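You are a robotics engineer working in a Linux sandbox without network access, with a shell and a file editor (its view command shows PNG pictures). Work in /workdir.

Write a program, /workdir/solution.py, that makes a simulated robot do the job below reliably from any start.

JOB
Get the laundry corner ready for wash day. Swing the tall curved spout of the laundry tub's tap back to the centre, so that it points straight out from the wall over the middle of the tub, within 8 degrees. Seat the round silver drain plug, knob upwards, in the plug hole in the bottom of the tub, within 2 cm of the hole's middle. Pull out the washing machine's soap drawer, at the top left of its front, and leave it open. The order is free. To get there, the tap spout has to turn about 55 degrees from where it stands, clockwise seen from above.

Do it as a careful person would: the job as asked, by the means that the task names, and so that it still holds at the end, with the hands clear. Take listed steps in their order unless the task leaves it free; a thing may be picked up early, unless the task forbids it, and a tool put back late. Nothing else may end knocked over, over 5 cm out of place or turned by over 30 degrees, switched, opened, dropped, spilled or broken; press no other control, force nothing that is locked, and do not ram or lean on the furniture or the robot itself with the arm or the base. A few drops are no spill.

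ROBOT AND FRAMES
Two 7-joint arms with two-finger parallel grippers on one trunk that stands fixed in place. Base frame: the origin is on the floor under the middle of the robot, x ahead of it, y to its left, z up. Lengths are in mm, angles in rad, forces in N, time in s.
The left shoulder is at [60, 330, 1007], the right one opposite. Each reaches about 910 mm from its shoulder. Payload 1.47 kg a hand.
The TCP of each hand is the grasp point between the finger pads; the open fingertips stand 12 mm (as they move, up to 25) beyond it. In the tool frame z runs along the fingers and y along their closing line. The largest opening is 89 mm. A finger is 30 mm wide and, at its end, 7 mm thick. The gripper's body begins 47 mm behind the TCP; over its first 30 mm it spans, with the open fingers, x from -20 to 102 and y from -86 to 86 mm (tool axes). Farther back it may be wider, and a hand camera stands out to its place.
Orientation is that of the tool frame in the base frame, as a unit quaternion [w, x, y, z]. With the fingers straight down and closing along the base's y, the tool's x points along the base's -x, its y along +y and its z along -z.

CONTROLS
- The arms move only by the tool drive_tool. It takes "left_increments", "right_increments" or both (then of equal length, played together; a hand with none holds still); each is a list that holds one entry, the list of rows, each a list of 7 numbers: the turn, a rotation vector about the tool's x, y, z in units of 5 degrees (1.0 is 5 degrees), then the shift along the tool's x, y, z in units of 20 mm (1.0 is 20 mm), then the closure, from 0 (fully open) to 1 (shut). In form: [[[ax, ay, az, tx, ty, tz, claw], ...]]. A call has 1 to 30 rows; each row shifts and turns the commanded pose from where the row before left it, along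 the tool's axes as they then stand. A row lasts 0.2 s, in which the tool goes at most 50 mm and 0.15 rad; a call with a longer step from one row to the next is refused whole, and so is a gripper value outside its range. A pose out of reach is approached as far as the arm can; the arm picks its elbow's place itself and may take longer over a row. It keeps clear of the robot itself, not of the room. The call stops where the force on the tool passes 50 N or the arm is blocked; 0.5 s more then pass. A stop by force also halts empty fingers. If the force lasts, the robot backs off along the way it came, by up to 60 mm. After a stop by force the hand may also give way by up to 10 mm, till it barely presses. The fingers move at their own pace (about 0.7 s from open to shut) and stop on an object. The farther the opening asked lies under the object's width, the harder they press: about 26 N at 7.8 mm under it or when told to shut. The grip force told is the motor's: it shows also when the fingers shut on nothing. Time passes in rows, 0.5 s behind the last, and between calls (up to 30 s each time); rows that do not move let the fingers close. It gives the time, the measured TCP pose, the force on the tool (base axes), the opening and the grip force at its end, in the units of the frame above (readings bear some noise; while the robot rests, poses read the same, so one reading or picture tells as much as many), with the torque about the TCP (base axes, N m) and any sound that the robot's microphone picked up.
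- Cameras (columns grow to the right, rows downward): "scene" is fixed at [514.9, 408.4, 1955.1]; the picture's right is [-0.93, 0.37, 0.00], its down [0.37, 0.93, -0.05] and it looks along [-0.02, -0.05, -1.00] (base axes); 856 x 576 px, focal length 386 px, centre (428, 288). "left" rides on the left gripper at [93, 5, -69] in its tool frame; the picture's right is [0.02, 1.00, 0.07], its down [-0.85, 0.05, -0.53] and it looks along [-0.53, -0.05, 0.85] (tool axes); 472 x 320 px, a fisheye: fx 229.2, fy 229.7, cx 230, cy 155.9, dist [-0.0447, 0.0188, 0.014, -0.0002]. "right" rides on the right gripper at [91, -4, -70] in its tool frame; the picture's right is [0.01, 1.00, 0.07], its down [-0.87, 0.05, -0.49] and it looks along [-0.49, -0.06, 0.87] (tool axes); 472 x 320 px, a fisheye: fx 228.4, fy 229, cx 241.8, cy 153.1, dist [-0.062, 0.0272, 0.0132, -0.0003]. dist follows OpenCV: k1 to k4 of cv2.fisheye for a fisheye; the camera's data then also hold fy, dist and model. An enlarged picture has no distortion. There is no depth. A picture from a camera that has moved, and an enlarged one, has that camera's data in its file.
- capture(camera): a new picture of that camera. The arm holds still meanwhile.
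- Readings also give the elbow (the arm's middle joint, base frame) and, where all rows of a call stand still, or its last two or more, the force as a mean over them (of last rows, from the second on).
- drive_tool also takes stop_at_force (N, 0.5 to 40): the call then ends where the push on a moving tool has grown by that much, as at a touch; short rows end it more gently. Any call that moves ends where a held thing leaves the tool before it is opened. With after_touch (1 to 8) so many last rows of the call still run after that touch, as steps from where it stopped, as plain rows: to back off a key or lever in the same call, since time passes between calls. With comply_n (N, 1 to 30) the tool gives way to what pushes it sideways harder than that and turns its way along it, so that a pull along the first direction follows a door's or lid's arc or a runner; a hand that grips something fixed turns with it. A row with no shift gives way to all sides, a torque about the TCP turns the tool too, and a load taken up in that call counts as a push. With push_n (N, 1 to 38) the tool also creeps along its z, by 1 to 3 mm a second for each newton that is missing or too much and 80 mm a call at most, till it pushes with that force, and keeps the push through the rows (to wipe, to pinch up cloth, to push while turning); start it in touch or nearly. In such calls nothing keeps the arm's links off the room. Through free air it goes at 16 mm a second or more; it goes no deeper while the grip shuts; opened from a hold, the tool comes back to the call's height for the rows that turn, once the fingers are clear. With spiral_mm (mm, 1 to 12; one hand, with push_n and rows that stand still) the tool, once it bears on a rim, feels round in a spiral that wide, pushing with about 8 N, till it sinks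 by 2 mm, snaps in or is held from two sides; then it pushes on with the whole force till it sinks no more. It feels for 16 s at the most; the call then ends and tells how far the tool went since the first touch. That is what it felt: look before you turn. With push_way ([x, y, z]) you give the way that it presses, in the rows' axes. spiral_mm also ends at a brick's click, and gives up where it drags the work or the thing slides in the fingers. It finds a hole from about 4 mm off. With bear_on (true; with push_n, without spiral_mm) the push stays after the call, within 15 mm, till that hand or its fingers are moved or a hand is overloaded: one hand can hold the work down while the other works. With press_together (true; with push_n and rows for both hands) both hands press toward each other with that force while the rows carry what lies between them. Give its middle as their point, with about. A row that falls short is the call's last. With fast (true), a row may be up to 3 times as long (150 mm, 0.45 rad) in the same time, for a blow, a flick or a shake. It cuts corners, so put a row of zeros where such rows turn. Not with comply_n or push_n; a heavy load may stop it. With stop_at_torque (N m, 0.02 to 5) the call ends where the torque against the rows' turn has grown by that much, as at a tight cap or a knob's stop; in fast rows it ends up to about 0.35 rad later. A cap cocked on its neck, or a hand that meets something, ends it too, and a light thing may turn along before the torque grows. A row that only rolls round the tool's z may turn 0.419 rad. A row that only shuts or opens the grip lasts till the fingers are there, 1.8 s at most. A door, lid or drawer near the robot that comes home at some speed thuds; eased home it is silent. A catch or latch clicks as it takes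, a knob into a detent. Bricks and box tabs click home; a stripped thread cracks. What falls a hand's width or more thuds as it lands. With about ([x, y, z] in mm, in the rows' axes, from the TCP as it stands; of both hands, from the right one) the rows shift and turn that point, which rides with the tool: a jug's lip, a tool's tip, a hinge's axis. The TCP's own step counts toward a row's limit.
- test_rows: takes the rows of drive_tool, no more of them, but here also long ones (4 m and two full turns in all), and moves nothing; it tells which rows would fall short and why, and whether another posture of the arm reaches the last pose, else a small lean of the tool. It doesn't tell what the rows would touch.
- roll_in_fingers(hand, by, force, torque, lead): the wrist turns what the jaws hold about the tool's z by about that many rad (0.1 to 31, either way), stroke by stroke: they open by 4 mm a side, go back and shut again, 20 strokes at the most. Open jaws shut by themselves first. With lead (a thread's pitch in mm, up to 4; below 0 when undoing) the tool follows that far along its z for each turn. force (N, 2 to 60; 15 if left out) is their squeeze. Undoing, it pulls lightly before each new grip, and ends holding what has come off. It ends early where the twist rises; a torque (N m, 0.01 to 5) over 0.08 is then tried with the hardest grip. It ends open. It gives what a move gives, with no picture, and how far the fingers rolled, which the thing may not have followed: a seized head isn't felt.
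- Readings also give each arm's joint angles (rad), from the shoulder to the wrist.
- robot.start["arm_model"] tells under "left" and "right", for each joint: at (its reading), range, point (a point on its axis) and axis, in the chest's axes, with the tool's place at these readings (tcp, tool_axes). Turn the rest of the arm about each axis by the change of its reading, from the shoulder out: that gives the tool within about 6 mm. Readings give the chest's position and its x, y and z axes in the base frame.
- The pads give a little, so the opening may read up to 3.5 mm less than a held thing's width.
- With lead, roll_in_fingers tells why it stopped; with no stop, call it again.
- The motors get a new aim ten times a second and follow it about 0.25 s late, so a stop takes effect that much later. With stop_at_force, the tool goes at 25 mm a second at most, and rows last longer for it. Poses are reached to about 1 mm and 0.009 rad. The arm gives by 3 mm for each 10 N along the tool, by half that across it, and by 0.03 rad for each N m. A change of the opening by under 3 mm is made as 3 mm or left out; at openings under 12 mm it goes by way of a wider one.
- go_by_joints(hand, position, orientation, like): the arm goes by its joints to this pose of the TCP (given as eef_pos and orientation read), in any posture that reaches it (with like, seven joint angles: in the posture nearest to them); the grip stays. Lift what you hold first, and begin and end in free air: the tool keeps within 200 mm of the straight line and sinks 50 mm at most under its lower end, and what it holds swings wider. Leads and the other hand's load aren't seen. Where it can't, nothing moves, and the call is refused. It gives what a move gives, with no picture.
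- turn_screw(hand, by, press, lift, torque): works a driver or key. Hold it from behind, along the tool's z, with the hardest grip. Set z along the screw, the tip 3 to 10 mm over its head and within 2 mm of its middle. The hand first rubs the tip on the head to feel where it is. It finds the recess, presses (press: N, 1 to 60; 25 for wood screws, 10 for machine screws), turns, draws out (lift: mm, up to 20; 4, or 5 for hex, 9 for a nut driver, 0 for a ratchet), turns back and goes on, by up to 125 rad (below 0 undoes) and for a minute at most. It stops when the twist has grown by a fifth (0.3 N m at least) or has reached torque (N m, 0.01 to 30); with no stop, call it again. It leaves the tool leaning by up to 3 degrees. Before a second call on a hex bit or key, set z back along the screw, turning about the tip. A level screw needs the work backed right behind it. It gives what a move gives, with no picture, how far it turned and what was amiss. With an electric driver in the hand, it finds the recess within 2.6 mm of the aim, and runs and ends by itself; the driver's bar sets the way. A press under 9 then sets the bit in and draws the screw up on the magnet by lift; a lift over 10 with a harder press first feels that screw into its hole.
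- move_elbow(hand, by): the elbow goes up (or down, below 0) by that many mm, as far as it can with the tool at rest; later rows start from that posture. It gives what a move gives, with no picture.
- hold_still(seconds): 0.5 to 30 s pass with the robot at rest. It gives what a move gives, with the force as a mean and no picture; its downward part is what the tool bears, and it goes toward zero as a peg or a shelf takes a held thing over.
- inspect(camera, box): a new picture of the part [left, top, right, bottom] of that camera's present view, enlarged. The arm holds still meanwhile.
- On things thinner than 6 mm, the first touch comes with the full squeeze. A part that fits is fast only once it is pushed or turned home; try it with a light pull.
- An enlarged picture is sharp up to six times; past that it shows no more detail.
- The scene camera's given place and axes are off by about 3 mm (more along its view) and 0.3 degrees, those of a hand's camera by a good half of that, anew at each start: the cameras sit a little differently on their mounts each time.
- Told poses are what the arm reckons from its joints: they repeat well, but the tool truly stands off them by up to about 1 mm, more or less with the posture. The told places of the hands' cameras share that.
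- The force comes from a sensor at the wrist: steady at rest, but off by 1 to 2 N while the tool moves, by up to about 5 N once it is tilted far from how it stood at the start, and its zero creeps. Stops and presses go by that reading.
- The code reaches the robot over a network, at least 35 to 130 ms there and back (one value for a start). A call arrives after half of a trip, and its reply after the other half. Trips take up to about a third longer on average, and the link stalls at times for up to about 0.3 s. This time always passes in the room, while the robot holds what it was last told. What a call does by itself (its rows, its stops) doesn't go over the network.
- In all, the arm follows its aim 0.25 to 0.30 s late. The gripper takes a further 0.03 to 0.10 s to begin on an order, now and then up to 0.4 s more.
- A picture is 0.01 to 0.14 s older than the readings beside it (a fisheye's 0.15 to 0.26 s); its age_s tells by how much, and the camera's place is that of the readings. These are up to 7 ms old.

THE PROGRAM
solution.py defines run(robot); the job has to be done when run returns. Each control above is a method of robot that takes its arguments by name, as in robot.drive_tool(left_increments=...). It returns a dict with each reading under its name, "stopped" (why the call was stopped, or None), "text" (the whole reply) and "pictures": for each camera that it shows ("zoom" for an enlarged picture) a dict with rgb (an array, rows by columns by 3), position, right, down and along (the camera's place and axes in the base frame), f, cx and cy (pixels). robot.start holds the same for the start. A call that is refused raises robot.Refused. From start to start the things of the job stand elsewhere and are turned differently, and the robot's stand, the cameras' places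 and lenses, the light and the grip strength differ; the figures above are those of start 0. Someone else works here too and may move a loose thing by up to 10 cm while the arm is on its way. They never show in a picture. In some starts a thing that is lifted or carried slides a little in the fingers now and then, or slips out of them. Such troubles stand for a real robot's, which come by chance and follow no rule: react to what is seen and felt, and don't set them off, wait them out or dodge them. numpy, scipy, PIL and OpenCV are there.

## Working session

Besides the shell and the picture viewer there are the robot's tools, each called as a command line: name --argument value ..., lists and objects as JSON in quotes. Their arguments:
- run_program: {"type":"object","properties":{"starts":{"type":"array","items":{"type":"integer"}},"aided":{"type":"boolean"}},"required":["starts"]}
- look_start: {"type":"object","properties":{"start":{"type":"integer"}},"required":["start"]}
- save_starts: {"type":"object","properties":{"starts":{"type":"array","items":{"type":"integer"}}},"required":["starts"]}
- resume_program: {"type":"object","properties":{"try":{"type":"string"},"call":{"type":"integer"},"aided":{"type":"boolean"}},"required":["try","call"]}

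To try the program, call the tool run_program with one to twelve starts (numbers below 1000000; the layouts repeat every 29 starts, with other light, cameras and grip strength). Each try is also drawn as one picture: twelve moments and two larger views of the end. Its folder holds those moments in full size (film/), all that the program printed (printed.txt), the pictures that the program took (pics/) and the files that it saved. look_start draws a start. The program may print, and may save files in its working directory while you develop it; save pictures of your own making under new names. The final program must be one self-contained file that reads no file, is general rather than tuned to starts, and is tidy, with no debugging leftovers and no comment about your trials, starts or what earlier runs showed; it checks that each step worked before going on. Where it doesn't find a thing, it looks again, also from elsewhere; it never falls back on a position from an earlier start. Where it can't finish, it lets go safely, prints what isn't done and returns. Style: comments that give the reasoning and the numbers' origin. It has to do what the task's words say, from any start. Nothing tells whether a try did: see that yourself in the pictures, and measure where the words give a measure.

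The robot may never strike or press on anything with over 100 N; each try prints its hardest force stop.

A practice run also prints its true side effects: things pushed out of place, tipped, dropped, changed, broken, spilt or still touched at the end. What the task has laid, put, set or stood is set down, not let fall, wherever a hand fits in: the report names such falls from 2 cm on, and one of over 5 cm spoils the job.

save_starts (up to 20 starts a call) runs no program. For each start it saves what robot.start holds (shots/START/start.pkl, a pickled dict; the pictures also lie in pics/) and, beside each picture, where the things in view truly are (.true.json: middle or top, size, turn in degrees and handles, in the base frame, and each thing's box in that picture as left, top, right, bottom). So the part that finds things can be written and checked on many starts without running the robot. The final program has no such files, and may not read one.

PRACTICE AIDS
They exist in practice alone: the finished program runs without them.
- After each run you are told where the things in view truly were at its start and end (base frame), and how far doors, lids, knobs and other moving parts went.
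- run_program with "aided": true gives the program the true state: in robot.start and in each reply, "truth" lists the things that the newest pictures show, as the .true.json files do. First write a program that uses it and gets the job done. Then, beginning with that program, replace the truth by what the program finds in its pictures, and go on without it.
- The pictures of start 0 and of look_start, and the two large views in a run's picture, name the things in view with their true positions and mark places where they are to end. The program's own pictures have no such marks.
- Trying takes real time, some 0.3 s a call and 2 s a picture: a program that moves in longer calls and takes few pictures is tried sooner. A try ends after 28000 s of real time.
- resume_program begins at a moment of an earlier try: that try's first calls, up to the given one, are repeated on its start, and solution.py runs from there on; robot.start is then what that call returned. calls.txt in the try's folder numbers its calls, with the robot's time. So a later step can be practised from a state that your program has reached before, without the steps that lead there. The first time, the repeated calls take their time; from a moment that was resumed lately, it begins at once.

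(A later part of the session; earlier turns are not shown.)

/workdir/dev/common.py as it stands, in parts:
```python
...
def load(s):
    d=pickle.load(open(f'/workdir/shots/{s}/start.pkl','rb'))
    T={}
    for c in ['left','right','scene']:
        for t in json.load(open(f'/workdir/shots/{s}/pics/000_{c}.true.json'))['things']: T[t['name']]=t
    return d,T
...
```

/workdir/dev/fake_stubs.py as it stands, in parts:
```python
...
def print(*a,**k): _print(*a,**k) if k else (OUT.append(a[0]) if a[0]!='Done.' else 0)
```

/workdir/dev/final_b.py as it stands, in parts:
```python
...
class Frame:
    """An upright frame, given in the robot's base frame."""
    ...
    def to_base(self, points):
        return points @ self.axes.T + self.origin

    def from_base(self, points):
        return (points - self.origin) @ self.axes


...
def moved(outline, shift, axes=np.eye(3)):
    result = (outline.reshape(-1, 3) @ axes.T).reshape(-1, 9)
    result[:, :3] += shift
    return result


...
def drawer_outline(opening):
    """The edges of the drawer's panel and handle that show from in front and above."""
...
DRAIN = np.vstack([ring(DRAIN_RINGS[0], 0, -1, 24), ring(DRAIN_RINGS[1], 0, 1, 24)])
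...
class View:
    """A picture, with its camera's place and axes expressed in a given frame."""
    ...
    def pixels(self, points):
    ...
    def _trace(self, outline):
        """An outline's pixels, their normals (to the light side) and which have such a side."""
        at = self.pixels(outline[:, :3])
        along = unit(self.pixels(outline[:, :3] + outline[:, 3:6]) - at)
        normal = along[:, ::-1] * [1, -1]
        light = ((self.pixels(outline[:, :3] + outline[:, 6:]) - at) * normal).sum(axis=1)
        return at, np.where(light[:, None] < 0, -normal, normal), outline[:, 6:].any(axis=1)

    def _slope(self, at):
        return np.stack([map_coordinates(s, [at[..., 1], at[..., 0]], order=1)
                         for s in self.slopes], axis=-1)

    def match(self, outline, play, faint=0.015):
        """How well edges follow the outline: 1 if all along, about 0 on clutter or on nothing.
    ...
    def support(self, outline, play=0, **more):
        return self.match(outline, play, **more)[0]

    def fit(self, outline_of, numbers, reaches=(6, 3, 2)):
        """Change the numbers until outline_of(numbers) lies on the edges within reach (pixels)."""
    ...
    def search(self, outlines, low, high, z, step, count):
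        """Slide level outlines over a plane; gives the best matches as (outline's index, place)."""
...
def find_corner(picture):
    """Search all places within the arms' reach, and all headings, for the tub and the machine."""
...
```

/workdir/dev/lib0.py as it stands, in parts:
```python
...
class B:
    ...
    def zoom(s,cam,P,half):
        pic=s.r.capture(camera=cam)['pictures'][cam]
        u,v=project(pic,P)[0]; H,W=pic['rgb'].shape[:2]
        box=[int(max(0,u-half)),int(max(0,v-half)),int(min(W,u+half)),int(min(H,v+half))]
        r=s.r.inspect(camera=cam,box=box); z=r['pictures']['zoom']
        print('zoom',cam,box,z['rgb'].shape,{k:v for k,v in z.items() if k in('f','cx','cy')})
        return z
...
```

```bash
cd /workdir && cat dev/t_dr3.py; echo ------; cat dev/t_dr2.py; echo -----; cat dev/common.py; cat dev/hook.py; cat runs/029_start411/pics/061_zoom.json
```

```text
from t_dr2 import *
R=[]
for run,s,cam,v,a,f in dpics():
    Ft=true_frame(s); vals=np.arange(-12,215); h=np.array([520,PANEL_Y,205.]); row=[]
    for dxs,play in(([0],1),(np.arange(-9,9.1,1.5),0)):
        sup=np.array([[v.support(moved(O,dx*X),play) for dx in dxs] for O in map(drawer_outline,vals)]); i,j=np.unravel_index(sup.argmax(),sup.shape)
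        e=Ft.from_base(v.frame.to_base(h-vals[i]*Y+dxs[j]*X))-(h-a*Y)
        row+=[e[0],e[1],sup.max(),sup[abs(vals-vals[i])>6].max()]
    R.append(row)
R=np.array(R); print(np.percentile(R,[0,5,25,50,75,95,100],axis=0))
------
from lib import *
END={120:194.1,121:188.1,122:185.1,123:182.8,124:193.4,125:188.3,126:187.8,127:184.6,128:189.5,129:184.6,130:177.4,131:183.6}
def dpics():
    out=[]
    for run,s,cam,v,T,nxt,f in run_pics('01[2367]_*'):
        if cam=='scene' or not nxt.startswith('best'): continue
        est=float(nxt.split()[1])
        a=T.get('drawer')
        if a is None:
            if s<120: continue
            a=load(s)[1]['washing machine soap drawer']['now'] if est<60 else END[s] if est>150 else None
        if a is not None: out.append((run,s,cam,v,a,f))
    return out
if __name__=='__main__':
  np.set_printoptions(precision=1)
  for run,s,cam,v,a,f in dpics():
    Ft=true_frame(s); vals=np.arange(-12,215)
    sup=np.array([v.support(drawer_outline(o),1) for o in vals]); o=vals[sup.argmax()]
    h=np.array([520,PANEL_Y,205.])
    n=v.fit(lambda n: moved(drawer_outline(0),n),[0,-o,0],(10,6,3,2))
    e0=Ft.from_base(v.frame.to_base(h-o*Y))-(h-a*Y); e1=Ft.from_base(v.frame.to_base(h+n))-(h-a*Y)
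    print(run[-12:],cam[0],'%5.1f'%a,e0,'%.2f'%sup.max(),'->',e1,'%.2f'%v.support(moved(drawer_outline(0),n)))
-----
import pickle,json,numpy as np
def load(s):
    d=pickle.load(open(f'/workdir/shots/{s}/start.pkl','rb'))
    T={}
    for c in ['left','right','scene']:
        for t in json.load(open(f'/workdir/shots/{s}/pics/000_{c}.true.json'))['things']: T[t['name']]=t
    return d,T
def room(T):
    h=np.array(T['laundry tub plug hole']['top']); p=np.array(T['tap spout']['pivot'])
    v=(p-h)[:2]; v/=np.linalg.norm(v)
    R=np.array([[v[1],v[0],0],[-v[0],v[1],0],[0,0,1]])
    return h,R


# ======== development hook
import time as _time, pickle as _pickle
np.set_printoptions(precision=1, suppress=True, linewidth=200)
TRUTH = {}
_LOG = []
def DBG(*a):
    _LOG.append(' '.join(('%.2f' % x if isinstance(x, (float, np.floating)) else str(x)) for x in a))
class _Spy:
    def __init__(s, r):
        s._r = r; s.start = r.start; s.Refused = r.Refused; s._t(r.start); s.n = 0; s.q = {h: r.start[h + '_joint angles'] for h in HANDS}
    def _t(s, r):
        for t in r.get('truth') or []: TRUTH[t['name']] = t
    def __getattr__(s, k):
        def f(**kw):
            s.n += 1
            try: r = getattr(s._r, k)(**kw)
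            except s.Refused as e:
                DBG('  #%d' % s.n, k, 'REFUSED', e); raise
            s._t(r)
            h = kw.get('hand') or ('left' if 'left_increments' in kw else 'right')
            if k in ('drive_tool', 'go_by_joints'):
                extra = [l for l in r['text'].split('\n') if not l.startswith(('left', 'right', 'chest', 'time'))]
                DBG('  #%d' % s.n, k[:5], h[0], 't', r['time'], 'p', np.array(r[h + '_eef_pos']), 'F', np.array(r[h + '_wrist_force']), 'w', r[h + '_width'], 'q', np.array(r[h + '_joint angles']), 'dq %.2f' % abs(np.array(r[h + '_joint angles']) - kw['like']).max() if 'like' in kw else '', *(['!!'] + extra if extra else []))
                if 'like' in kw and abs(np.array(r[h + '_joint angles']) - kw['like']).max() > 0.15:
                    DBG('LIKE', h, s.q[h], np.round(kw['like'], 3).tolist(), r[h + '_joint angles'])
                s.q[h] = r[h + '_joint angles']
            else:
                DBG('  #%d' % s.n, k, kw, [(t['name'][-6:], t.get('now', t.get('centre')), t.get('tilt')) for t in r.get('truth') or [] if t['name'] in ('plug', 'tap spout', 'washing machine soap drawer')])
            return r
        return f
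_run = run
def run(robot):
    try: _run(_Spy(robot))
    finally:
        open('log.txt', 'w').write('\n'.join(_LOG) + '\n')
{"position": [544.7, 38.9, 1015.4], "right": [0.8507, 0.4709, 0.2335], "down": [0.4276, -0.8783, 0.2135], "along": [0.3056, -0.0819, -0.9486], "f": 313.6, "cx": 218.9, "cy": 320.9, "age_s": 0.195}
```

```bash
cd /workdir && cat src/c_arm.py src/d_body.py
```

```text
# ---------------------------------------------------------------- the arms and the room

# Balls that cover the left arm's silhouette (the right one is its mirror image), with all
# joints at zero: link, x, y, z from the shoulder, radius.
ARM_BALLS = np.array([
    (0, 0, 0, -225, 63), (0, 0, 0, -150, 50), (1, 0, 0, -85, 48), (1, 0, -75, -70, 50),
    (1, 0, -75, 0, 50), (2, 0, 5, 0, 52), (2, 0, 0, 70, 48), (2, 0, 0, 130, 48),
    (3, 10, -20, 200, 46), (3, 35, -20, 255, 44), (3, 52, 0, 293, 48), (4, 52, 85, 293, 50),
    (4, 15, 90, 335, 44), (4, -22, 85, 378, 48), (4, -25, 20, 378, 48), (4, -25, 0, 385, 46),
    (4, -25, 0, 430, 44), (5, -25, 0, 480, 44), (5, -25, 25, 530, 38), (5, -25, 60, 580, 36),
    (5, -25, 60, 635, 42), (6, -25, 0, 635, 44), (6, -60, -10, 628, 44), (6, -98, 0, 618, 46),
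    (6, -101, 0, 670, 42)], float)
# The same for the hand, in the tool frame: flange, body, camera and, last, the fingers.
HAND_BALLS = np.array([
    (0, 0, -165, 40), (0, 0, -130, 38), (0, 28, -92, 28), (0, -28, -92, 28), (0, 55, -60, 24),
    (0, -55, -60, 24), (50, 0, -97, 16), (93, 0, -74, 24),
    (0, 62, -35, 24), (0, -62, -35, 24), (0, 45, 3, 20), (0, -45, 3, 20), (0, 0, 8, 20)], float)
FINGER_BALLS = 5
FINGERTIP, FINGER_HALF = 24, 15     # beyond the TCP when nearly shut; half a finger's width
# The arm picks its own elbow, so its links get more room than the hand, whose place is exact.
ARM_ROOM, HAND_ROOM, TRAVEL_ROOM = 15, 6, 25
STRETCHED = 0.45    # the elbow's angle is 0.40 at full stretch; below that it bends backwards

WALLS = 25          # the tub's sides lean in by this much towards its floor
ROOM_BOXES = np.array([
    [(-900, WALL_Y, -600), (2000, 900, 2000)],
    [(-900, -2000, -600), (SIDE_WALL_X, 900, 2000)],
    [(1110, -2000, -600), (2000, 900, 2000)],                       # counter and shelves
    [(450, -20, 1055), (2000, 900, 2000)],                          # wall cabinet
    [(SIDE_WALL_X, -740, 730), (-335, -410, 1000)],                 # fuse box
    [(SIDE_WALL_X, -370, -600), (-360, -325, 950)],                 # broom
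    [(810, 230, 300), (930, WALL_Y, 580)],                          # the machine's water valve
    [(-95, 240, RIM_Z), (95, WALL_Y, 450)],                         # hot and cold taps
    [(TOP_LEFT, TOP_FRONT, -600), (TOP_RIGHT, TOP_BACK, TOP_Z)],
    [(470, -330, -400), (980, TOP_FRONT, 115)],                     # its door
    [(670, -305, 195), (740, TOP_FRONT, 260)],                      # its dial
    [(-TUB_HALF, TUB_FRONT, -600), (TUB_HALF, WALL_Y, 0)],          # the tub's floor and sides
    [(-TUB_HALF, TUB_FRONT, 0), (WALLS - TUB_HALF, WALL_Y, RIM_Z)],
    [(TUB_HALF - WALLS, TUB_FRONT, 0), (TUB_HALF, WALL_Y, RIM_Z)],
    [(-TUB_HALF, TUB_FRONT, 0), (TUB_HALF, TUB_FRONT + WALLS, RIM_Z / 2)],
    [(-TUB_HALF, TUB_FRONT, 0), (TUB_HALF, TUB_FRONT + WALLS / 2, RIM_Z)],
    [(-TUB_HALF, TUB_BACK - WALLS, 0), (TUB_HALF, WALL_Y, RIM_Z)]], float)
TRUNK_BOXES = np.array([[(-130, -465, 700), (165, 465, 740)],       # base frame: plate, column
                        [(-110, -110, 0), (110, 110, 700)],
                        [(-125, -25, 740), (-75, 25, 2000)]], float)    # and mast


def box_distance(points, boxes):
    nearest = np.inf
    for low, high in boxes:
        gap = np.maximum(np.maximum(low - points, points - high), 0)
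        nearest = np.minimum(nearest, np.einsum("...i,...i", gap, gap))
    return np.sqrt(nearest)


def ball_distance(points, balls):
    flat = (cdist(points.reshape(-1, 3), balls[:, :3]) - balls[:, 3]).min(axis=1, initial=np.inf)
    return flat.reshape(points.shape[:-1])


def pose(position, z, x):
    """A tool pose as a 4 x 4 matrix, from where the fingers point (z) and the camera's side (x)."""
    z = unit(z)
    x = unit(x - z * (x @ z))
    matrix = np.eye(4)
    matrix[:3] = np.c_[x, np.cross(z, x), z, position]
    return matrix


def shifted(tool, by):
    result = tool.copy()
    result[:3, 3] += by
    return result


def backed(tool, distance):
    return shifted(tool, -distance * tool[:3, 2])


def turned(tool, about, degrees):
    """The pose turned round the upright through a point."""
    result = tool.copy()
    result[:3] = turn(Z, degrees) @ shifted(tool, -about)[:3]
    return shifted(result, about)


def between(a, b, count):
    """Evenly spaced poses after a, up to b."""
    twist = Rotation.from_matrix(a[:3, :3].T @ b[:3, :3]).as_rotvec()
    shares = np.arange(1, count + 1)[:, None] / count
    poses = np.tile(a, (count, 1, 1))
    poses[:, :3, :3] = a[:3, :3] @ Rotation.from_rotvec(shares * twist).as_matrix()
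    poses[:, :3, 3] += shares * (b - a)[:3, 3]
    return list(poses)


def finely(poses, step, angle):
    """The way through these poses, without the first, in steps of at most so many mm and rad."""
    way = []
    for a, b in zip(poses, poses[1:]):
        twist = Rotation.from_matrix(a[:3, :3].T @ b[:3, :3]).magnitude()
        way += between(a, b, int(max(np.linalg.norm((b - a)[:3, 3]) / step, twist / angle)) + 1)
    return way


class Arm:
    """One arm's kinematics in the base frame, for many postures (rows of joint angles) at once."""

    def __init__(self, start, hand):
        model, chest = start["arm_model"][hand], np.array(start["chest position"])
        self.low, self.high = np.array(model["range"]).T
        self.low[3] = STRETCHED
        self.points, self.axes = np.array(model["point"]) + chest, unit(np.array(model["axis"]))
        x, _, z = np.array(model["tool_axes"])
        self.tool = pose(np.array(model["tcp"]) + chest, z, x)
        # Turning every joint back by its reading gives the arm with all joints at zero.
        links, points, axes = self.links(-np.array([model["at"]]))
        self.points, self.axes, self.tool = points[0], axes[0], links[0, 7] @ self.tool
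        self.shoulder = self.points[0]
        mirror = [1, 1 if hand == "left" else -1, 1]
        self.centres = np.vstack([self.shoulder + ARM_BALLS[:, 1:4] * mirror,
                                  HAND_BALLS[:, :3] @ self.tool[:3, :3].T + self.tool[:3, 3]])
        self.owners = np.r_[ARM_BALLS[:, 0], np.full(len(HAND_BALLS), 7)].astype(int)
        self.radii = np.r_[ARM_BALLS[:, 4], HAND_BALLS[:, 3]]

    def links(self, q):
        """How each link has moved from zero, and each joint's point and axis."""
        links = np.tile(np.eye(4), (len(q), 8, 1, 1))
        for i, (point, axis) in enumerate(zip(self.points, self.axes)):
            cross, angle = np.cross(np.eye(3), axis), q[:, i, None, None]
            change = np.sin(angle) * cross + (1 - np.cos(angle)) * (cross @ cross)
            links[:, i + 1, :3, :3] += change
            links[:, i + 1, :3, 3] -= change @ point
            links[:, i + 1] = links[:, i] @ links[:, i + 1]
        turns = links[:, :7, :3, :3]
        return (links, np.einsum("njab,jb->nja", turns, self.points) + links[:, :7, :3, 3],
                np.einsum("njab,jb->nja", turns, self.axes))

    def tools(self, q):
        return self.links(q)[0][:, 7] @ self.tool

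    def balls(self, q):
        links = self.links(q)[0][:, self.owners]
        return np.einsum("njab,jb->nja", links[..., :3, :3], self.centres) + links[..., :3, 3]

    def elbow_up(self, q):
        """1 with the elbow above the line from shoulder to wrist, 0 beside it, -1 under it."""
        points = self.links(q)[1] - self.shoulder
        return (unit(np.cross(points[:, 3], points[:, 5])) * unit(np.cross(Z, points[:, 5]))).sum(1)

    def apart(self, a, b):
        """By how much two postures differ at the most, anywhere along the arm."""
        return np.linalg.norm(np.subtract(*self.balls(np.array([a, b]))), axis=1).max()

    def hops(self, a, b):
        """A straight joint move, cut into pieces that go_by_joints will keep to."""
        tools = self.tools(np.linspace(a, b, 15))
        places = tools[:, :3, 3]
        stray = np.linalg.norm(places - np.linspace(places[0], places[-1], 15), axis=1).max()
        sag = places[[0, -1], 2].min() - places[:, 2].min()
        # It allows 200 and 50 mm for these two. It may also settle for the posture that is
        # nearest to the present one, so that must not be far from the one asked.
        nearest = self.reach(a[None], tools[-1:], 20)[0][0]
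        if abs(b - a).max() < 0.2 or stray < 150 and sag < 35 and self.apart(nearest, b) < 60:
            return [b]
        return self.hops(a, (a + b) / 2) + self.hops((a + b) / 2, b)

    def reach(self, q, goals, rounds):
        """Postures near q with the tool at the goals (damped least squares); which got there."""
        lever = 250     # mm that weigh as much as a radian: about the hand's length
        for remaining in range(rounds, -1, -1):
            links, points, axes = self.links(q)
            tools = links[:, 7] @ self.tool
            twist = goals[:, :3, :3] @ tools[:, :3, :3].transpose(0, 2, 1)
            sine = (twist - twist.transpose(0, 2, 1))[:, [2, 0, 1], [1, 2, 0]]
            angle = np.arctan2(np.linalg.norm(sine, axis=1), np.einsum("nii->n", twist) - 1)
            error = np.hstack([(goals - tools)[:, :3, 3] / lever, unit(sine) * angle[:, None]])
            if not remaining:
                return q, np.linalg.norm(error, axis=1) < 1 / lever
            rates = np.dstack([np.cross(axes, tools[:, None, :3, 3] - points) / lever, axes])
            square = rates.transpose(0, 2, 1) @ rates + 1e-3 * np.eye(6)
            step = (rates @ np.linalg.solve(square, error[..., None]))[..., 0]
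            step /= np.maximum(1, 2 * abs(step).max(axis=1, keepdims=True))
            q = np.clip(q + step, self.low, self.high)


class Trouble(Exception):
    """A step can't go on as planned."""


def other(hand):
    return "right" if hand == "left" else "left"


class Body:
    """The robot with its newest readings, moved and looking in the corner frame."""

    def __init__(self, robot):
        self.robot, self.readings = robot, dict(robot.start)
        self.arms = {hand: Arm(robot.start, hand) for hand in HANDS}
        self.frame = self.scene_frame = Frame(0, 0, 0, 0)
        self.closure = dict.fromkeys(HANDS, 0.0)
        self.rest = {hand: self.joints(hand) for hand in HANDS}
        self.first_tool = {hand: self.tool(hand) for hand in HANDS}
        self.commanded = dict(self.first_tool)      # base frame; rows count from these poses
        self.first_view = {camera: View(picture, self.frame)
                           for camera, picture in robot.start["pictures"].items()}
        self.random = np.random.default_rng(0)
        # What can change in the room, kept up to date by the steps.
        self.spout, self.drawer, self.loose = 0.0, 0.0, np.zeros((0, 4))

    def joints(self, hand):
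        return np.array(self.readings[hand + "_joint angles"], float)

    def width(self, hand):
        return self.readings[hand + "_width"]

    def shoulder(self, hand):
        return self.frame.from_base(self.arms[hand].shoulder)

    def tool(self, hand):
        quaternion = np.roll(self.readings[hand + "_orientation"], -1)      # scipy puts w last
        x, _, z = Rotation.from_quat(quaternion).as_matrix().T
        return np.linalg.inv(self.frame.matrix) @ pose(self.readings[hand + "_eef_pos"], z, x)

    # ---- planning

    def spare_room(self, hand, q, at_work=False):
        """For each posture, how much more room the arm has than it needs.

        At work the fingers may touch things, and the other arm will be in its resting posture.
        """
        arm, idle = self.arms[hand], other(hand)
        idle_q = self.rest[idle] if at_work else self.joints(idle)
        used = slice(2, -FINGER_BALLS if at_work else None)     # the first two balls never move
        everything = arm.balls(q)
        centres, radii, owners = everything[:, used], arm.radii[used], arm.owners[used]
        here = self.frame.from_base(centres)
        drawer = [[(PANEL_X[0], PANEL_Y - self.drawer, PANEL_Z[0]),
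                   (PANEL_X[1], PANEL_Y, PANEL_Z[1])]]
        spout = spout_axis(self.spout)[::2]
        other_arm = self.frame.from_base(self.arms[idle].balls(idle_q[None])[0])
        balls = np.vstack([self.loose, np.c_[spout, np.full(len(spout), TUBE_R + 3)],
                           np.c_[other_arm, arm.radii + ARM_ROOM]])
        room = np.minimum(box_distance(here, np.vstack([ROOM_BOXES, drawer])),
                          ball_distance(here, balls))
        # The robot swerves near its own parts, so they get a wider berth.
        room = np.minimum(room, box_distance(centres, TRUNK_BOXES) - 10)
        inner, outer = arm.owners <= 2, owners >= 5
        gaps = np.linalg.norm(centres[:, outer, None] - everything[:, None, inner], axis=3)
        room[:, outer] = np.minimum(room[:, outer], (gaps - arm.radii[inner]).min(axis=2) - 10)
        return (room - radii - np.where(owners == 7, HAND_ROOM, ARM_ROOM)).min(axis=1)

    def rehearse(self, hand, q, ways):
        """Follow each way from its posture: a merit for each, -inf where that can't be done."""
        arm, goals = self.arms[hand], self.frame.matrix @ ways
        alive, worst = np.arange(len(q)), np.full((len(q), 4), np.inf)
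        for k in range(ways.shape[1]):
            after, there = arm.reach(q, goals[alive, k], 6)
            room = self.spare_room(hand, after, at_work=True)
            play = np.minimum(after - arm.low, arm.high - after)
            play[:, 3] += 0.1       # STRETCHED is no stop
            play, jump = play.min(axis=1), abs(after - q).max(axis=1)
            elbow = arm.elbow_up(after)     # go_by_joints shuns postures with the elbow down
            worst[alive] = np.minimum(worst[alive], np.c_[room, play, elbow, -jump])
            good = there & (room > 0) & (play > 0.08) & (elbow > 0.1) & (jump < 0.8)
            q, alive = after[good], alive[good]
            if not len(alive):
                break
        # Room counts up to 35 mm, play in the joints up to 0.5 rad and the elbow's rise up to
        # 30 degrees; fast joints count against.
        merit = np.full(len(ways), -np.inf)
        merit[alive] = np.minimum(worst[alive], [35, 0.5, 0.5, 0]) @ [1, 40, 30, 20]
        return merit

    def options(self, hand, ways, costs=0, seeds=8):
        """The ways (equally long lists of poses) that the arm can follow, best first.

        Each is given as (index of the way, posture to begin it in, merit).
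        """
        arm, now, ways = self.arms[hand], self.joints(hand), np.array(ways)
        costs = np.broadcast_to(costs, len(ways))
        index = np.repeat(np.arange(len(ways)), seeds)
        first = self.frame.matrix @ ways[index, 0]
        # Seeds: the present posture, and elbow-up ones that face the goal, with any wrist.
        q = self.random.uniform([-0.8, 0, -1.2, 0.8, -2.5, -1, -2.5],
                                [0.8, 1.2, 1.2, 2.2, 2.5, 2, 2.5], (len(index), 7))
        q[1::2, 2::2] *= 0.2
        q[:, 0] += np.radians(bearing((first[:, :3, 3] - arm.shoulder).T)) * arm.axes[0, 2]
        q[::seeds] = now
        q, there = arm.reach(q, first, 45)
        q, index = q[there], index[there]
        if not len(q):
            return []
        merit = self.rehearse(hand, q, ways[index]) - costs[index]
        merit -= 3 * np.linalg.norm((q - now) * [1, 1, 1, 1, 1, 1, 0.5], axis=1)
        return [(index[i], q[i], merit[i]) for i in np.argsort(-merit) if np.isfinite(merit[i])]

    def route(self, hand, goal):
        """Postures with free straight joint moves between them, from here to the goal, or None."""
        arm, ends = self.arms[hand], np.array([self.joints(hand), goal])
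        at_ends = self.spare_room(hand, ends) - 3

        def free(a, b, margin):
            # Travel keeps a margin more room than work does, but for the last of the way to it.
            q = np.linspace(a, b, int(abs(b - a).max() / 0.04) + 2)
            wanted = np.minimum(margin, (at_ends + 1.6 * margin * cdist(q, ends)).min(axis=1))
            return (self.spare_room(hand, q) >= wanted).all()

        def straightened(stops):
            for _ in range(150):
                i = self.random.integers(1, len(stops) - 1)
                before, stop, after = stops[i - 1:i + 2]
                nearer = stop + ((before + after) / 2 - stop) * self.random.random(7) ** 3
                if len(stops) > 3 and free(before, after, TRAVEL_ROOM):
                    del stops[i]
                elif all(free(nearer, end, TRAVEL_ROOM + 10) for end in (before, after)):
                    stops[i] = nearer
            return stops[1:]

        if free(*ends, TRAVEL_ROOM):
            return [goal]
        # Two trees grow from the ends towards ever wilder postures until they see each other.
        # If that takes long the place is tight, and short steps and a smaller margin are tried.
        trees = [[[ends[0]]], [[ends[1]]]]
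        for count in range(2000):
            mine, theirs = trees[count % 2], trees[1 - count % 2]
            margin = TRAVEL_ROOM * min(1, 500 / (count + 1))
            aim = ends[0] + self.random.random(7) * (ends[1] - ends[0])
            aim = np.clip(self.random.normal(aim, count % 500 / 500), arm.low + 0.1, arm.high - 0.1)
            branch = min(mine, key=lambda b: np.linalg.norm(b[-1] - aim))
            if count > 250:
                aim = branch[-1] + self.random.random() * (aim - branch[-1])
            if free(branch[-1], aim, margin):
                mine.append(branch + [aim])
                facing = min(theirs, key=lambda b: np.linalg.norm(b[-1] - aim))
                if free(aim, facing[-1], margin):
                    return straightened((mine[-1] + facing[::-1])[::-1 if count % 2 else 1])
        return None

    # ---- moving

    def _note(self, hand, reply, way):
        """Take in the reply to a move along a way, and keep track of the commanded pose."""
        self.readings.update(reply)
        measured, self.commanded[hand] = self.frame.matrix @ self.tool(hand), way[-1]
        if "on the row's line" in reply["text"]:
            self.commanded[hand] = min(finely(way, 0.3, 0.01),
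                                       key=lambda p: np.linalg.norm((p - measured)[:3, 3]))
        elif reply["stopped"] or "now the measured" in reply["text"]:
            self.commanded[hand] = measured
        return reply["stopped"]

    def _hop(self, hand, goal):
        """One call of go_by_joints; tells whether the arm came close to the posture asked."""
        tool = self.arms[hand].tools(goal[None])[0]
        quaternion = np.roll(Rotation.from_matrix(tool[:3, :3]).as_quat(), 1)
        try:
            reply = self.robot.go_by_joints(hand=hand, position=tool[:3, 3].tolist(),
                                            orientation=quaternion.tolist(), like=goal.tolist())
        except self.robot.Refused:
            return False
        if self._note(hand, reply, [self.commanded[hand], tool]):
            raise Trouble(f"the {hand} arm was stopped on its way ({reply['stopped']})")
        return self.is_at(hand, goal)

    def is_at(self, hand, q):
        return self.arms[hand].apart(self.joints(hand), q) < ARM_ROOM

    def travel(self, hand, goal):
        """Go to a posture through free air, planning anew if the arm strays; True once there."""
        for _ in range(12):
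            stops = None if self.is_at(hand, goal) else self.route(hand, goal)
            if stops is None:
                break
            legs = zip([self.joints(hand), *stops], stops)
            if all(self._hop(hand, q) for a, b in legs for q in self.arms[hand].hops(a, b)):
                break
        return self.is_at(hand, goal)

    def park(self, hand):
        if not self.travel(hand, self.rest[hand]):
            self.rest[hand] = self.joints(hand)     # so that the other arm plans round it
            raise Trouble(f"the {hand} arm finds no clear way to its rest")

    def choose_rest(self, hand):
        """Take a folded posture, as far round to the arm's own side as there is room."""
        ahead, outwards = self.frame.axes.T @ X, 1 if hand == "left" else -1
        styles = list(itertools.product(range(0, 76, 15), range(-135, 136, 45)))
        ways = [[pose(self.shoulder(hand) + 320 * turn(Z, outwards * side) @ ahead + 200 * Z, -Z,
                      turn(Z, outwards * side + roll) @ ahead)] for side, roll in styles]
        for _, q, _ in self.options(hand, ways, [-side / 3 for side, _ in styles], 3)[:6]:
            if self.travel(hand, q):
                break
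        self.rest[hand] = self.joints(hand)

    def begin(self, hand, options):
        """Go to the beginning of the best option that can be got to, and tell its way's index."""
        self.park(other(hand))
        for index, q, _ in options[:6]:
            if self.travel(hand, q):
                return index
        raise Trouble(f"the {hand} arm finds no clear way there")

    def follow(self, hand, poses, step=30, **feel):
        """Drive the tool through the poses, step mm a row; gives why it was stopped, or None."""
        way = finely([self.commanded[hand], *(self.frame.matrix @ poses)], step,
                     min(0.14, step / 200))
        for part in (way[i:i + 30] for i in range(0, len(way), 30)):
            rows = []
            for a, b in zip([self.commanded[hand], *part], part):
                change = np.linalg.inv(a) @ b
                twist = Rotation.from_matrix(change[:3, :3]).as_rotvec(degrees=True)
                rows.append(np.r_[twist / 5, change[:3, 3] / 20, self.closure[hand]].tolist())
            reply = self.robot.drive_tool(**{hand + "_increments": [rows]}, **feel)
            if self._note(hand, reply, [self.commanded[hand], *part]):
                return reply["stopped"]
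            if np.linalg.norm(reply[hand + "_eef_pos"] - part[-1][:3, 3]) > 25:
                return "it fell short"
        return None

    def move(self, hand, poses, step=30):
        """Like follow, for ways on which nothing should be met."""
        stopped = self.follow(hand, poses, step)
        if stopped:
            raise Trouble(f"the {hand} hand was stopped ({stopped})")

    def touch(self, hand, goal):
        """Creep towards the goal until something is felt: 4 N, twice the sensor's error."""
        return self.follow(hand, [goal], 2.5, stop_at_force=4)

    def grip(self, hand, opening):
        """Set the jaws' opening (0 to squeeze) and tell the width that they come to."""
        self.closure[hand] = max(0.0, 1 - opening / WIDE)
        rows = [[0] * 6 + [self.closure[hand]]] * 3     # the fingers may begin 0.5 s late
        reply = self.robot.drive_tool(**{hand + "_increments": [rows]})
        self._note(hand, reply, [self.commanded[hand]])
        return self.width(hand)

    # ---- looking

    def look(self, camera, points):
        """An enlarged picture of the part of a camera's view that holds these points."""
        points, view = self.frame.to_base(points), self.first_view[camera]
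        if camera in HANDS:     # take the points along with the hand to where its first view was
            back = self.first_tool[camera] @ np.linalg.inv(self.frame.matrix @ self.tool(camera))
            points = points @ back[:3, :3].T + back[:3, 3]
        pixels, size = view.pixels(points), np.array(view.rgb.shape[1::-1])
        half = np.minimum(np.maximum(1.05 * np.ptp(pixels, axis=0), size[1] / 6), size) / 2
        middle = np.clip((pixels.min(axis=0) + pixels.max(axis=0)) / 2, half, size - half)
        box = np.r_[middle - half, middle + half].round().astype(int).tolist()
        # The scene camera's own error drops out in the frame that was fitted to its picture.
        return View(self.robot.inspect(camera=camera, box=box)["pictures"]["zoom"],
                    self.frame if camera in HANDS else self.scene_frame)

    def aim(self, hand, target, eye):
        """Bring the hand's camera to the eye, facing the target; False if it can't get there."""
        camera = (np.linalg.inv(self.first_tool[hand]) @ np.r_[self.first_view[hand].eye, 1])[:3]
        sight = pose(camera, turn(Y, -15) @ Z, X)   # this line of sight passes clear of the fingers
        ways = [[pose(eye, target - eye, turn(Z, roll) @ X) @ np.linalg.inv(sight)]
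                for roll in range(15, 360, 30)]
        self.park(other(hand))
        roomy = [q for _, q, _ in self.options(hand, ways) if self.spare_room(hand, q[None]) > 10]
        return any(self.travel(hand, q) for q in roomy[:3])

    def views(self, points, stations):
        """Pictures of the points from one station (camera, eye) after another, on demand."""
        for camera, eye in stations:
            if camera == "scene" or self.aim(camera, points.mean(axis=0), np.array(eye, float)):
                yield self.look(camera, points)
```

```bash
cd /workdir && cat dev/lib.py; cat > dev/t_411.py <<'EOF'
import sys, json, numpy as np, cv2
sys.path.insert(0,'/workdir/dev')
from final_b import *
from PIL import Image
np.set_printoptions(precision=2, suppress=True, linewidth=200)
D='/workdir/runs/029_start411/pics/'
def P(n):
    p=json.load(open(D+n+'.json')); p['rgb']=np.array(Image.open(D+n+'.png').convert('RGB')); return p
frame,s=find_corner(P('000_scene')); print(frame.numbers,s)
v=View(P('009_zoom'),frame)
(_,place),=v.search([DRAIN],(-70,-70),(70,70),0,1.5,1)
place=v.fit(lambda n: moved(DRAIN,n),place); print(place,v.support(moved(DRAIN,place)))
F=Frame(*frame.to_base(place),frame.numbers[3])
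ims=[]
for n in ('059_zoom','061_zoom','082_zoom'):
    v=View(P(n),F); vals=np.arange(-12,215)
    print(n,v.eye)
    for play in (1,3,5):
        m=[v.match(drawer_outline(o),play) for o in vals]; sup=np.array([a for a,_ in m])
        pk=[i for i in range(1,len(vals)-1) if sup[i]>=sup[max(0,i-5):i+6].max() and sup[i]>0.2]
        print(' play',play,[(int(vals[i]),round(float(sup[i]),2),m[i][1].round(0).tolist()) for i in pk])
        if play==1: o=vals[sup.argmax()]
    im=cv2.resize(v.rgb.astype(np.uint8),None,fx=1.5,fy=1.5)
    for x,y in (v.pixels(drawer_outline(o)[:,:3])+0.5)*1.5: cv2.circle(im,(int(x),int(y)),1,(255,0,0),-1)
    ims.append(im)
H=max(i.shape[0] for i in ims[:2])
Image.fromarray(np.hstack([np.pad(i,((0,H-i.shape[0]),(0,0),(0,0))) for i in ims[:2]])).save('/tmp/z.png')
EOF
OMP_NUM_THREADS=1 python3 dev/t_411.py
```

```text
import sys,glob,re,time; sys.path.insert(0,'/workdir/dev')
from common import *
from tri import pj
exec(''.join(open(f).read() for f in sorted(glob.glob('/workdir/src/[a-f]_*.py'))))
np.set_printoptions(precision=2,suppress=True,linewidth=220)
VERB=[0]
def DBG(*a):
    if VERB[0]: print(*[('%.2f'%x if isinstance(x,(float,np.floating)) else x) for x in a])
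def true_frame(s):
    h,R=room(load(s)[1]); return Frame(*h,bearing(R[:,0]))
def draw(view,outlines,scale=1):
    im=np.ascontiguousarray(view.rgb[...,::-1].astype(np.uint8))
    im=cv2.resize(im,None,fx=scale,fy=scale,interpolation=cv2.INTER_CUBIC)
    for o,c in zip(outlines,[(0,255,0),(0,0,255),(255,128,0),(0,255,255)]):
        for u,v in (view.pixels(o[:,:3])+.5)*scale-.5:
            if abs(u)<1e4 and abs(v)<1e4: cv2.circle(im,(int(u*16),int(v*16)),16,c,-1,cv2.LINE_AA,4)
    return im
def run_pics(pattern):
    """(run, start, camera, View, truth dict, next log line, file) for each inspect."""
    D=[]
    for run in sorted(glob.glob('/workdir/runs/'+pattern)):
        s=int(run.split('start')[1]); L=open(run+'/log.txt').read().split('\n')
        Zs=sorted(glob.glob(run+'/pics/*zoom.png')); I=[i for i,l in enumerate(L) if ' inspect ' in l]
        nums=lambda l:[float(x) for x in re.search(r'\[(.*?)\]',l).group(1).replace(',',' ').split()]
        S=Frame(*nums(L[0])); F=Frame(*nums([l for l in L if l.startswith('drain')][-1]),S.numbers[3])
        for f,i in zip(Zs,I):
            cam=re.search(r"'camera': '(\w+)'",L[i]).group(1); T={k.strip():v for k,v,_ in eval(L[i][L[i].index('}')+1:])}
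            D.append((run[-13:].split('/')[-1],s,cam,View(pj(f),S if cam=='scene' else F),T,L[i+1],f))
    return D
[434.87 670.32 532.2  -43.73] 0.7091707634923862
[-4.47  3.76  5.53] 0.9720674771557194
059_zoom [ 520.8  -424.18  416.87]
 play 1 [(6, 0.27, [1.0, -1.0, -0.0]), (32, 0.37, [-1.0, -1.0, -1.0]), (72, 0.22, [0.0, 0.0, 0.0]), (90, 0.25, [1.0, 1.0, 1.0]), (119, 0.21, [-0.0, 1.0, 0.0])]
 play 3 [(-6, 0.21, [2.0, 3.0, 2.0]), (3, 0.27, [1.0, -3.0, -1.0]), (11, 0.29, [1.0, 3.0, 2.0]), (41, 0.42, [-3.0, 2.0, -0.0]), (69, 0.23, [-0.0, -3.0, -2.0]), (87, 0.29, [2.0, -3.0, -1.0]), (121, 0.25, [-3.0, -0.0, -1.0]), (143, 0.2, [2.0, -3.0, -1.0])]
 play 5 [(6, 0.29, [5.0, -2.0, 1.0]), (38, 0.5, [-4.0, -1.0, -2.0]), (69, 0.23, [-0.0, -3.0, -2.0]), (76, 0.22, [4.0, 3.0, 3.0]), (86, 0.32, [5.0, -4.0, -1.0]), (92, 0.33, [4.0, 2.0, 3.0]), (113, 0.23, [4.0, 4.0, 4.0]), (121, 0.25, [-3.0, -0.0, -1.0]), (142, 0.21, [3.0, -3.0, -1.0])]
061_zoom [ 520.34 -384.06  477.67]
 play 1 [(2, 0.28, [-1.0, -1.0, -0.0]), (12, 0.43, [-1.0, 0.0, -0.0]), (34, 0.42, [-1.0, -1.0, -0.0]), (61, 0.3, [1.0, 1.0, 0.0]), (76, 0.25, [-1.0, 0.0, -0.0]), (86, 0.27, [-1.0, -1.0, -0.0])]
 play 3 [(12, 0.43, [-1.0, 0.0, -0.0]), (34, 0.54, [-4.0, -2.0, -1.0]), (62, 0.33, [-2.0, 2.0, -0.0]), (76, 0.25, [-1.0, 0.0, -0.0]), (85, 0.28, [-4.0, -2.0, -1.0])]
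 play 5 [(12, 0.43, [-1.0, 0.0, -0.0]), (40, 0.55, [-4.0, 4.0, -0.0]), (63, 0.34, [-4.0, 3.0, -1.0]), (76, 0.25, [-1.0, 0.0, -0.0]), (86, 0.3, [-4.0, -1.0, -1.0])]
082_zoom [ 520.5  -604.24  418.07]
 play 1 [(94, 0.21, [0.0, 0.0, 0.0]), (195, 0.41, [-1.0, 1.0, 1.0]), (209, 0.21, [-1.0, -1.0, -0.0])]
 play 3 [(-9, 0.22, [-0.0, 2.0, 3.0]), (91, 0.22, [1.0, -1.0, -2.0]), (188, 0.42, [2.0, -2.0, -3.0]), (197, 0.56, [-3.0, -2.0, -0.0])]
 play 5 [(-8, 0.23, [6.0, 3.0, 1.0]), (0, 0.23, [-4.0, 2.0, 5.0]), (91, 0.22, [1.0, -1.0, -2.0]), (99, 0.21, [6.0, 3.0, 1.0]), (186, 0.42, [3.0, -2.0, -4.0]), (201, 0.64, [-4.0, 1.0, 3.0])]
```

View /tmp/z.png

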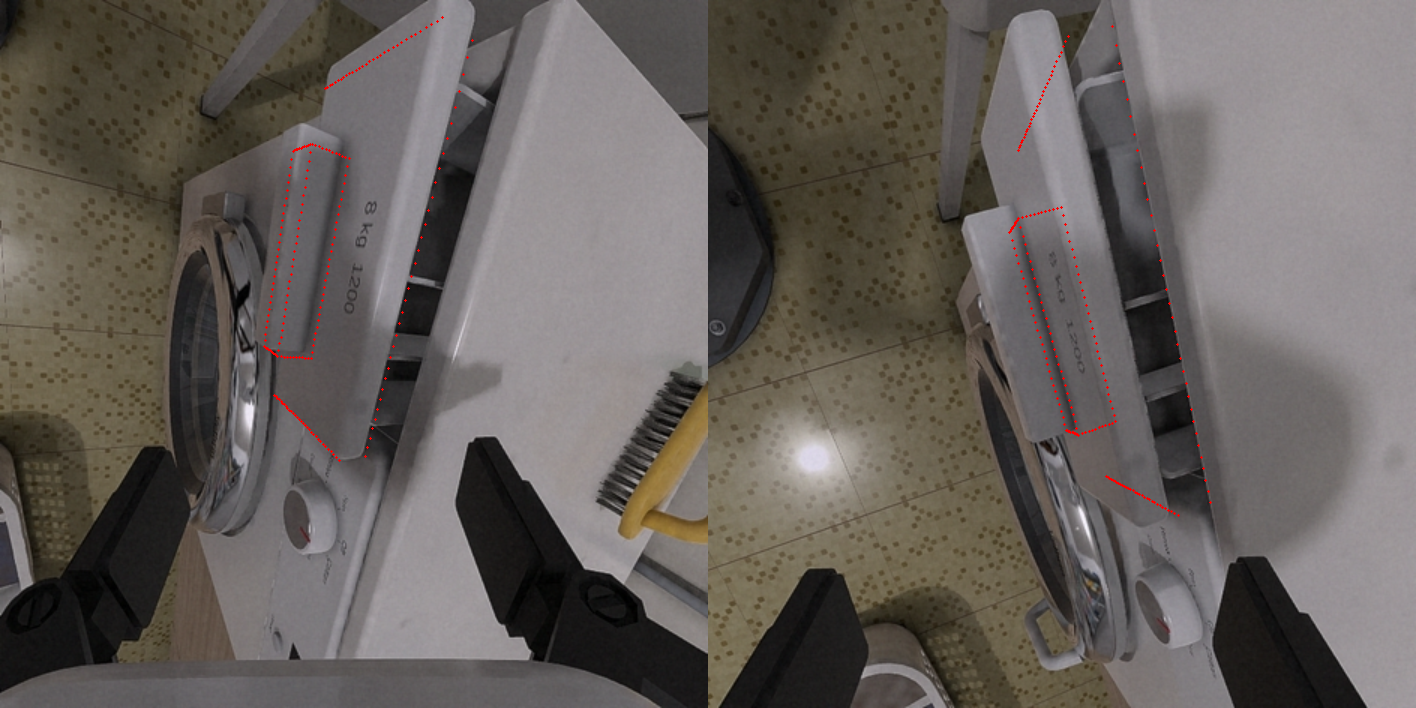

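```bash
cd /workdir && ls runs | sed 's/_start.*//' | uniq -c; ls shots | tr '\n' ' '; ls runs/*/log.txt | sed 's/_start.*//' | uniq -c
```

```text
      1 007
      1 008
      2 009
      1 010
     12 011
      3 012
      4 013
      1 014
      1 015
      8 016
     12 017
     12 019
      5 020
     12 021
     12 022
     12 023
      2 024
      1 025
     12 026
      1 027
      4 028
     12 029
0 1 10 100 101 102 103 104 105 106 107 108 109 11 110 111 112 113 114 115 116 117 118 119 12 120 121 122 123 124 125 126 127 128 129 13 130 131 14 15 16 17 18 19 2 20 21 22 23 24 25 26 27 28 29 3 30 31 32 33 34 35 36 37 38 39 4 40 41 42 43 44 45 46 47 48 49 5 50 51 52 53 54 55 56 57 58 59 6 60 61 62 63 64 65 66 67 68 69 7 70 71 72 73 74 75 76 77 78 79 8 80 81 82 83 84 85 86 87 88 89 9 90 91 92 93 94 95 96 97 98 99       2 runs/009
      1 runs/010
     12 runs/011
      3 runs/012
      4 runs/013
      1 runs/014
      1 runs/015
      8 runs/016
     12 runs/017
     12 runs/019
      5 runs/020
      2 runs/024
     12 runs/026
      4 runs/028
```

```bash
cd /workdir/dev && time OMP_NUM_THREADS=1 python3 t_dr3.py
```

```text
[[-2.14 -7.05  0.33  0.16 -4.32 -8.05  0.34  0.19]
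 [-1.36 -4.63  0.38  0.21 -3.23 -3.43  0.43  0.22]
 [ 0.51 -1.79  0.44  0.23 -0.77 -0.92  0.48  0.27]
 [ 1.33  0.1   0.51  0.27  0.48  0.72  0.54  0.3 ]
 [ 2.9   1.74  0.56  0.31  1.46  2.    0.6   0.33]
 [ 4.78  3.06  0.62  0.36  3.88  3.52  0.65  0.39]
 [ 8.26  5.51  0.68  0.39  7.74  5.74  0.67  0.41]]
real	1m11.306s
user	1m7.707s
sys	0m3.086s
```

```bash
cd /workdir && cat > dev/t_dr4.py <<'EOF'
import sys, json, glob, pickle, numpy as np, cv2
sys.path.insert(0,'/workdir/dev')
from final_b import *
from PIL import Image
def P(f):
    p=json.load(open(f[:-4]+'.json')); p['rgb']=np.array(Image.open(f).convert('RGB')); return p
part=int(sys.argv[1]); out=[]
runs=[r for r in sorted(glob.glob('/workdir/runs/0[12]*')) if r.split('/')[-1][:3] in '016 017 019 020 021 022 023 026 028 029'.split()]
for run in runs[part::2]:
    try: frame,s=find_corner(P(run+'/pics/000_scene.png'))
    except Exception as e: print(run,e); continue
    F=None
    for f in sorted(glob.glob(run+'/pics/*zoom.png')):
        p=P(f); eye=frame.from_base(np.array(p['position']))
        if F is None:
            if eye[2]<520:
                v=View(p,frame)
                (_,place),=v.search([DRAIN],(-70,-70),(70,70),0,1.5,1)
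                place=v.fit(lambda n: moved(DRAIN,n),place)
                if v.support(moved(DRAIN,place))>0.6: F=Frame(*frame.to_base(place),frame.numbers[3])
        else:
            eye=F.from_base(np.array(p['position']))
            if abs(eye[0]-520)<6 and eye[1]<-340 and min(abs(eye[2]-z) for z in (417,477,557))<6:
                out.append((f,F.numbers))
pickle.dump(out,open(f'/tmp/dr4_{part}.pkl','wb')); print(len(out))
EOF
export OMP_NUM_THREADS=1; (python3 dev/t_dr4.py 0 & python3 dev/t_dr4.py 1; wait)
```

```text
123
134
```

```bash
cd /workdir && cat > dev/t_dr5.py <<'EOF'
import sys, json, glob, pickle, numpy as np, cv2
sys.path.insert(0,'/workdir/dev')
from final_b import *
from PIL import Image
def P(f):
    p=json.load(open(f[:-4]+'.json')); p['rgb']=np.array(Image.open(f).convert('RGB')); return p
part=int(sys.argv[1]); out=[]
vals=np.arange(-12,215); DX=np.arange(-15,15.1,1.5); DZ=np.arange(-6,6.1,2)
def sup(v,O,shifts,faint=0.015):
    _,normal,_=v._trace(O)
    slope=v._slope(v.pixels(O[:,:3]+shifts[:,None]))
    across,whole=(slope*normal).sum(axis=2),(slope**2).sum(axis=2)
    return ((2*across**2-whole)/(whole+faint**2)).mean(axis=1)
S=np.array([(dx,0,dz) for dx in DX for dz in DZ])
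for f,n in pickle.load(open(f'/tmp/dr4_{part}.pkl','rb')):
    v=View(P(f),Frame(*n)); Os=[drawer_outline(o) for o in vals]
    out.append((f,n,v.eye,np.array([v.support(O,1) for O in Os]),np.array([sup(v,O,S).reshape(len(DX),len(DZ)) for O in Os],np.float32)))
pickle.dump(out,open(f'/tmp/dr5_{part}.pkl','wb')); print(len(out))
EOF
export OMP_NUM_THREADS=1; time (python3 dev/t_dr5.py 0 & python3 dev/t_dr5.py 1; wait)
```

```text
123
134
real	1m57.815s
user	3m47.670s
sys	0m0.472s
```

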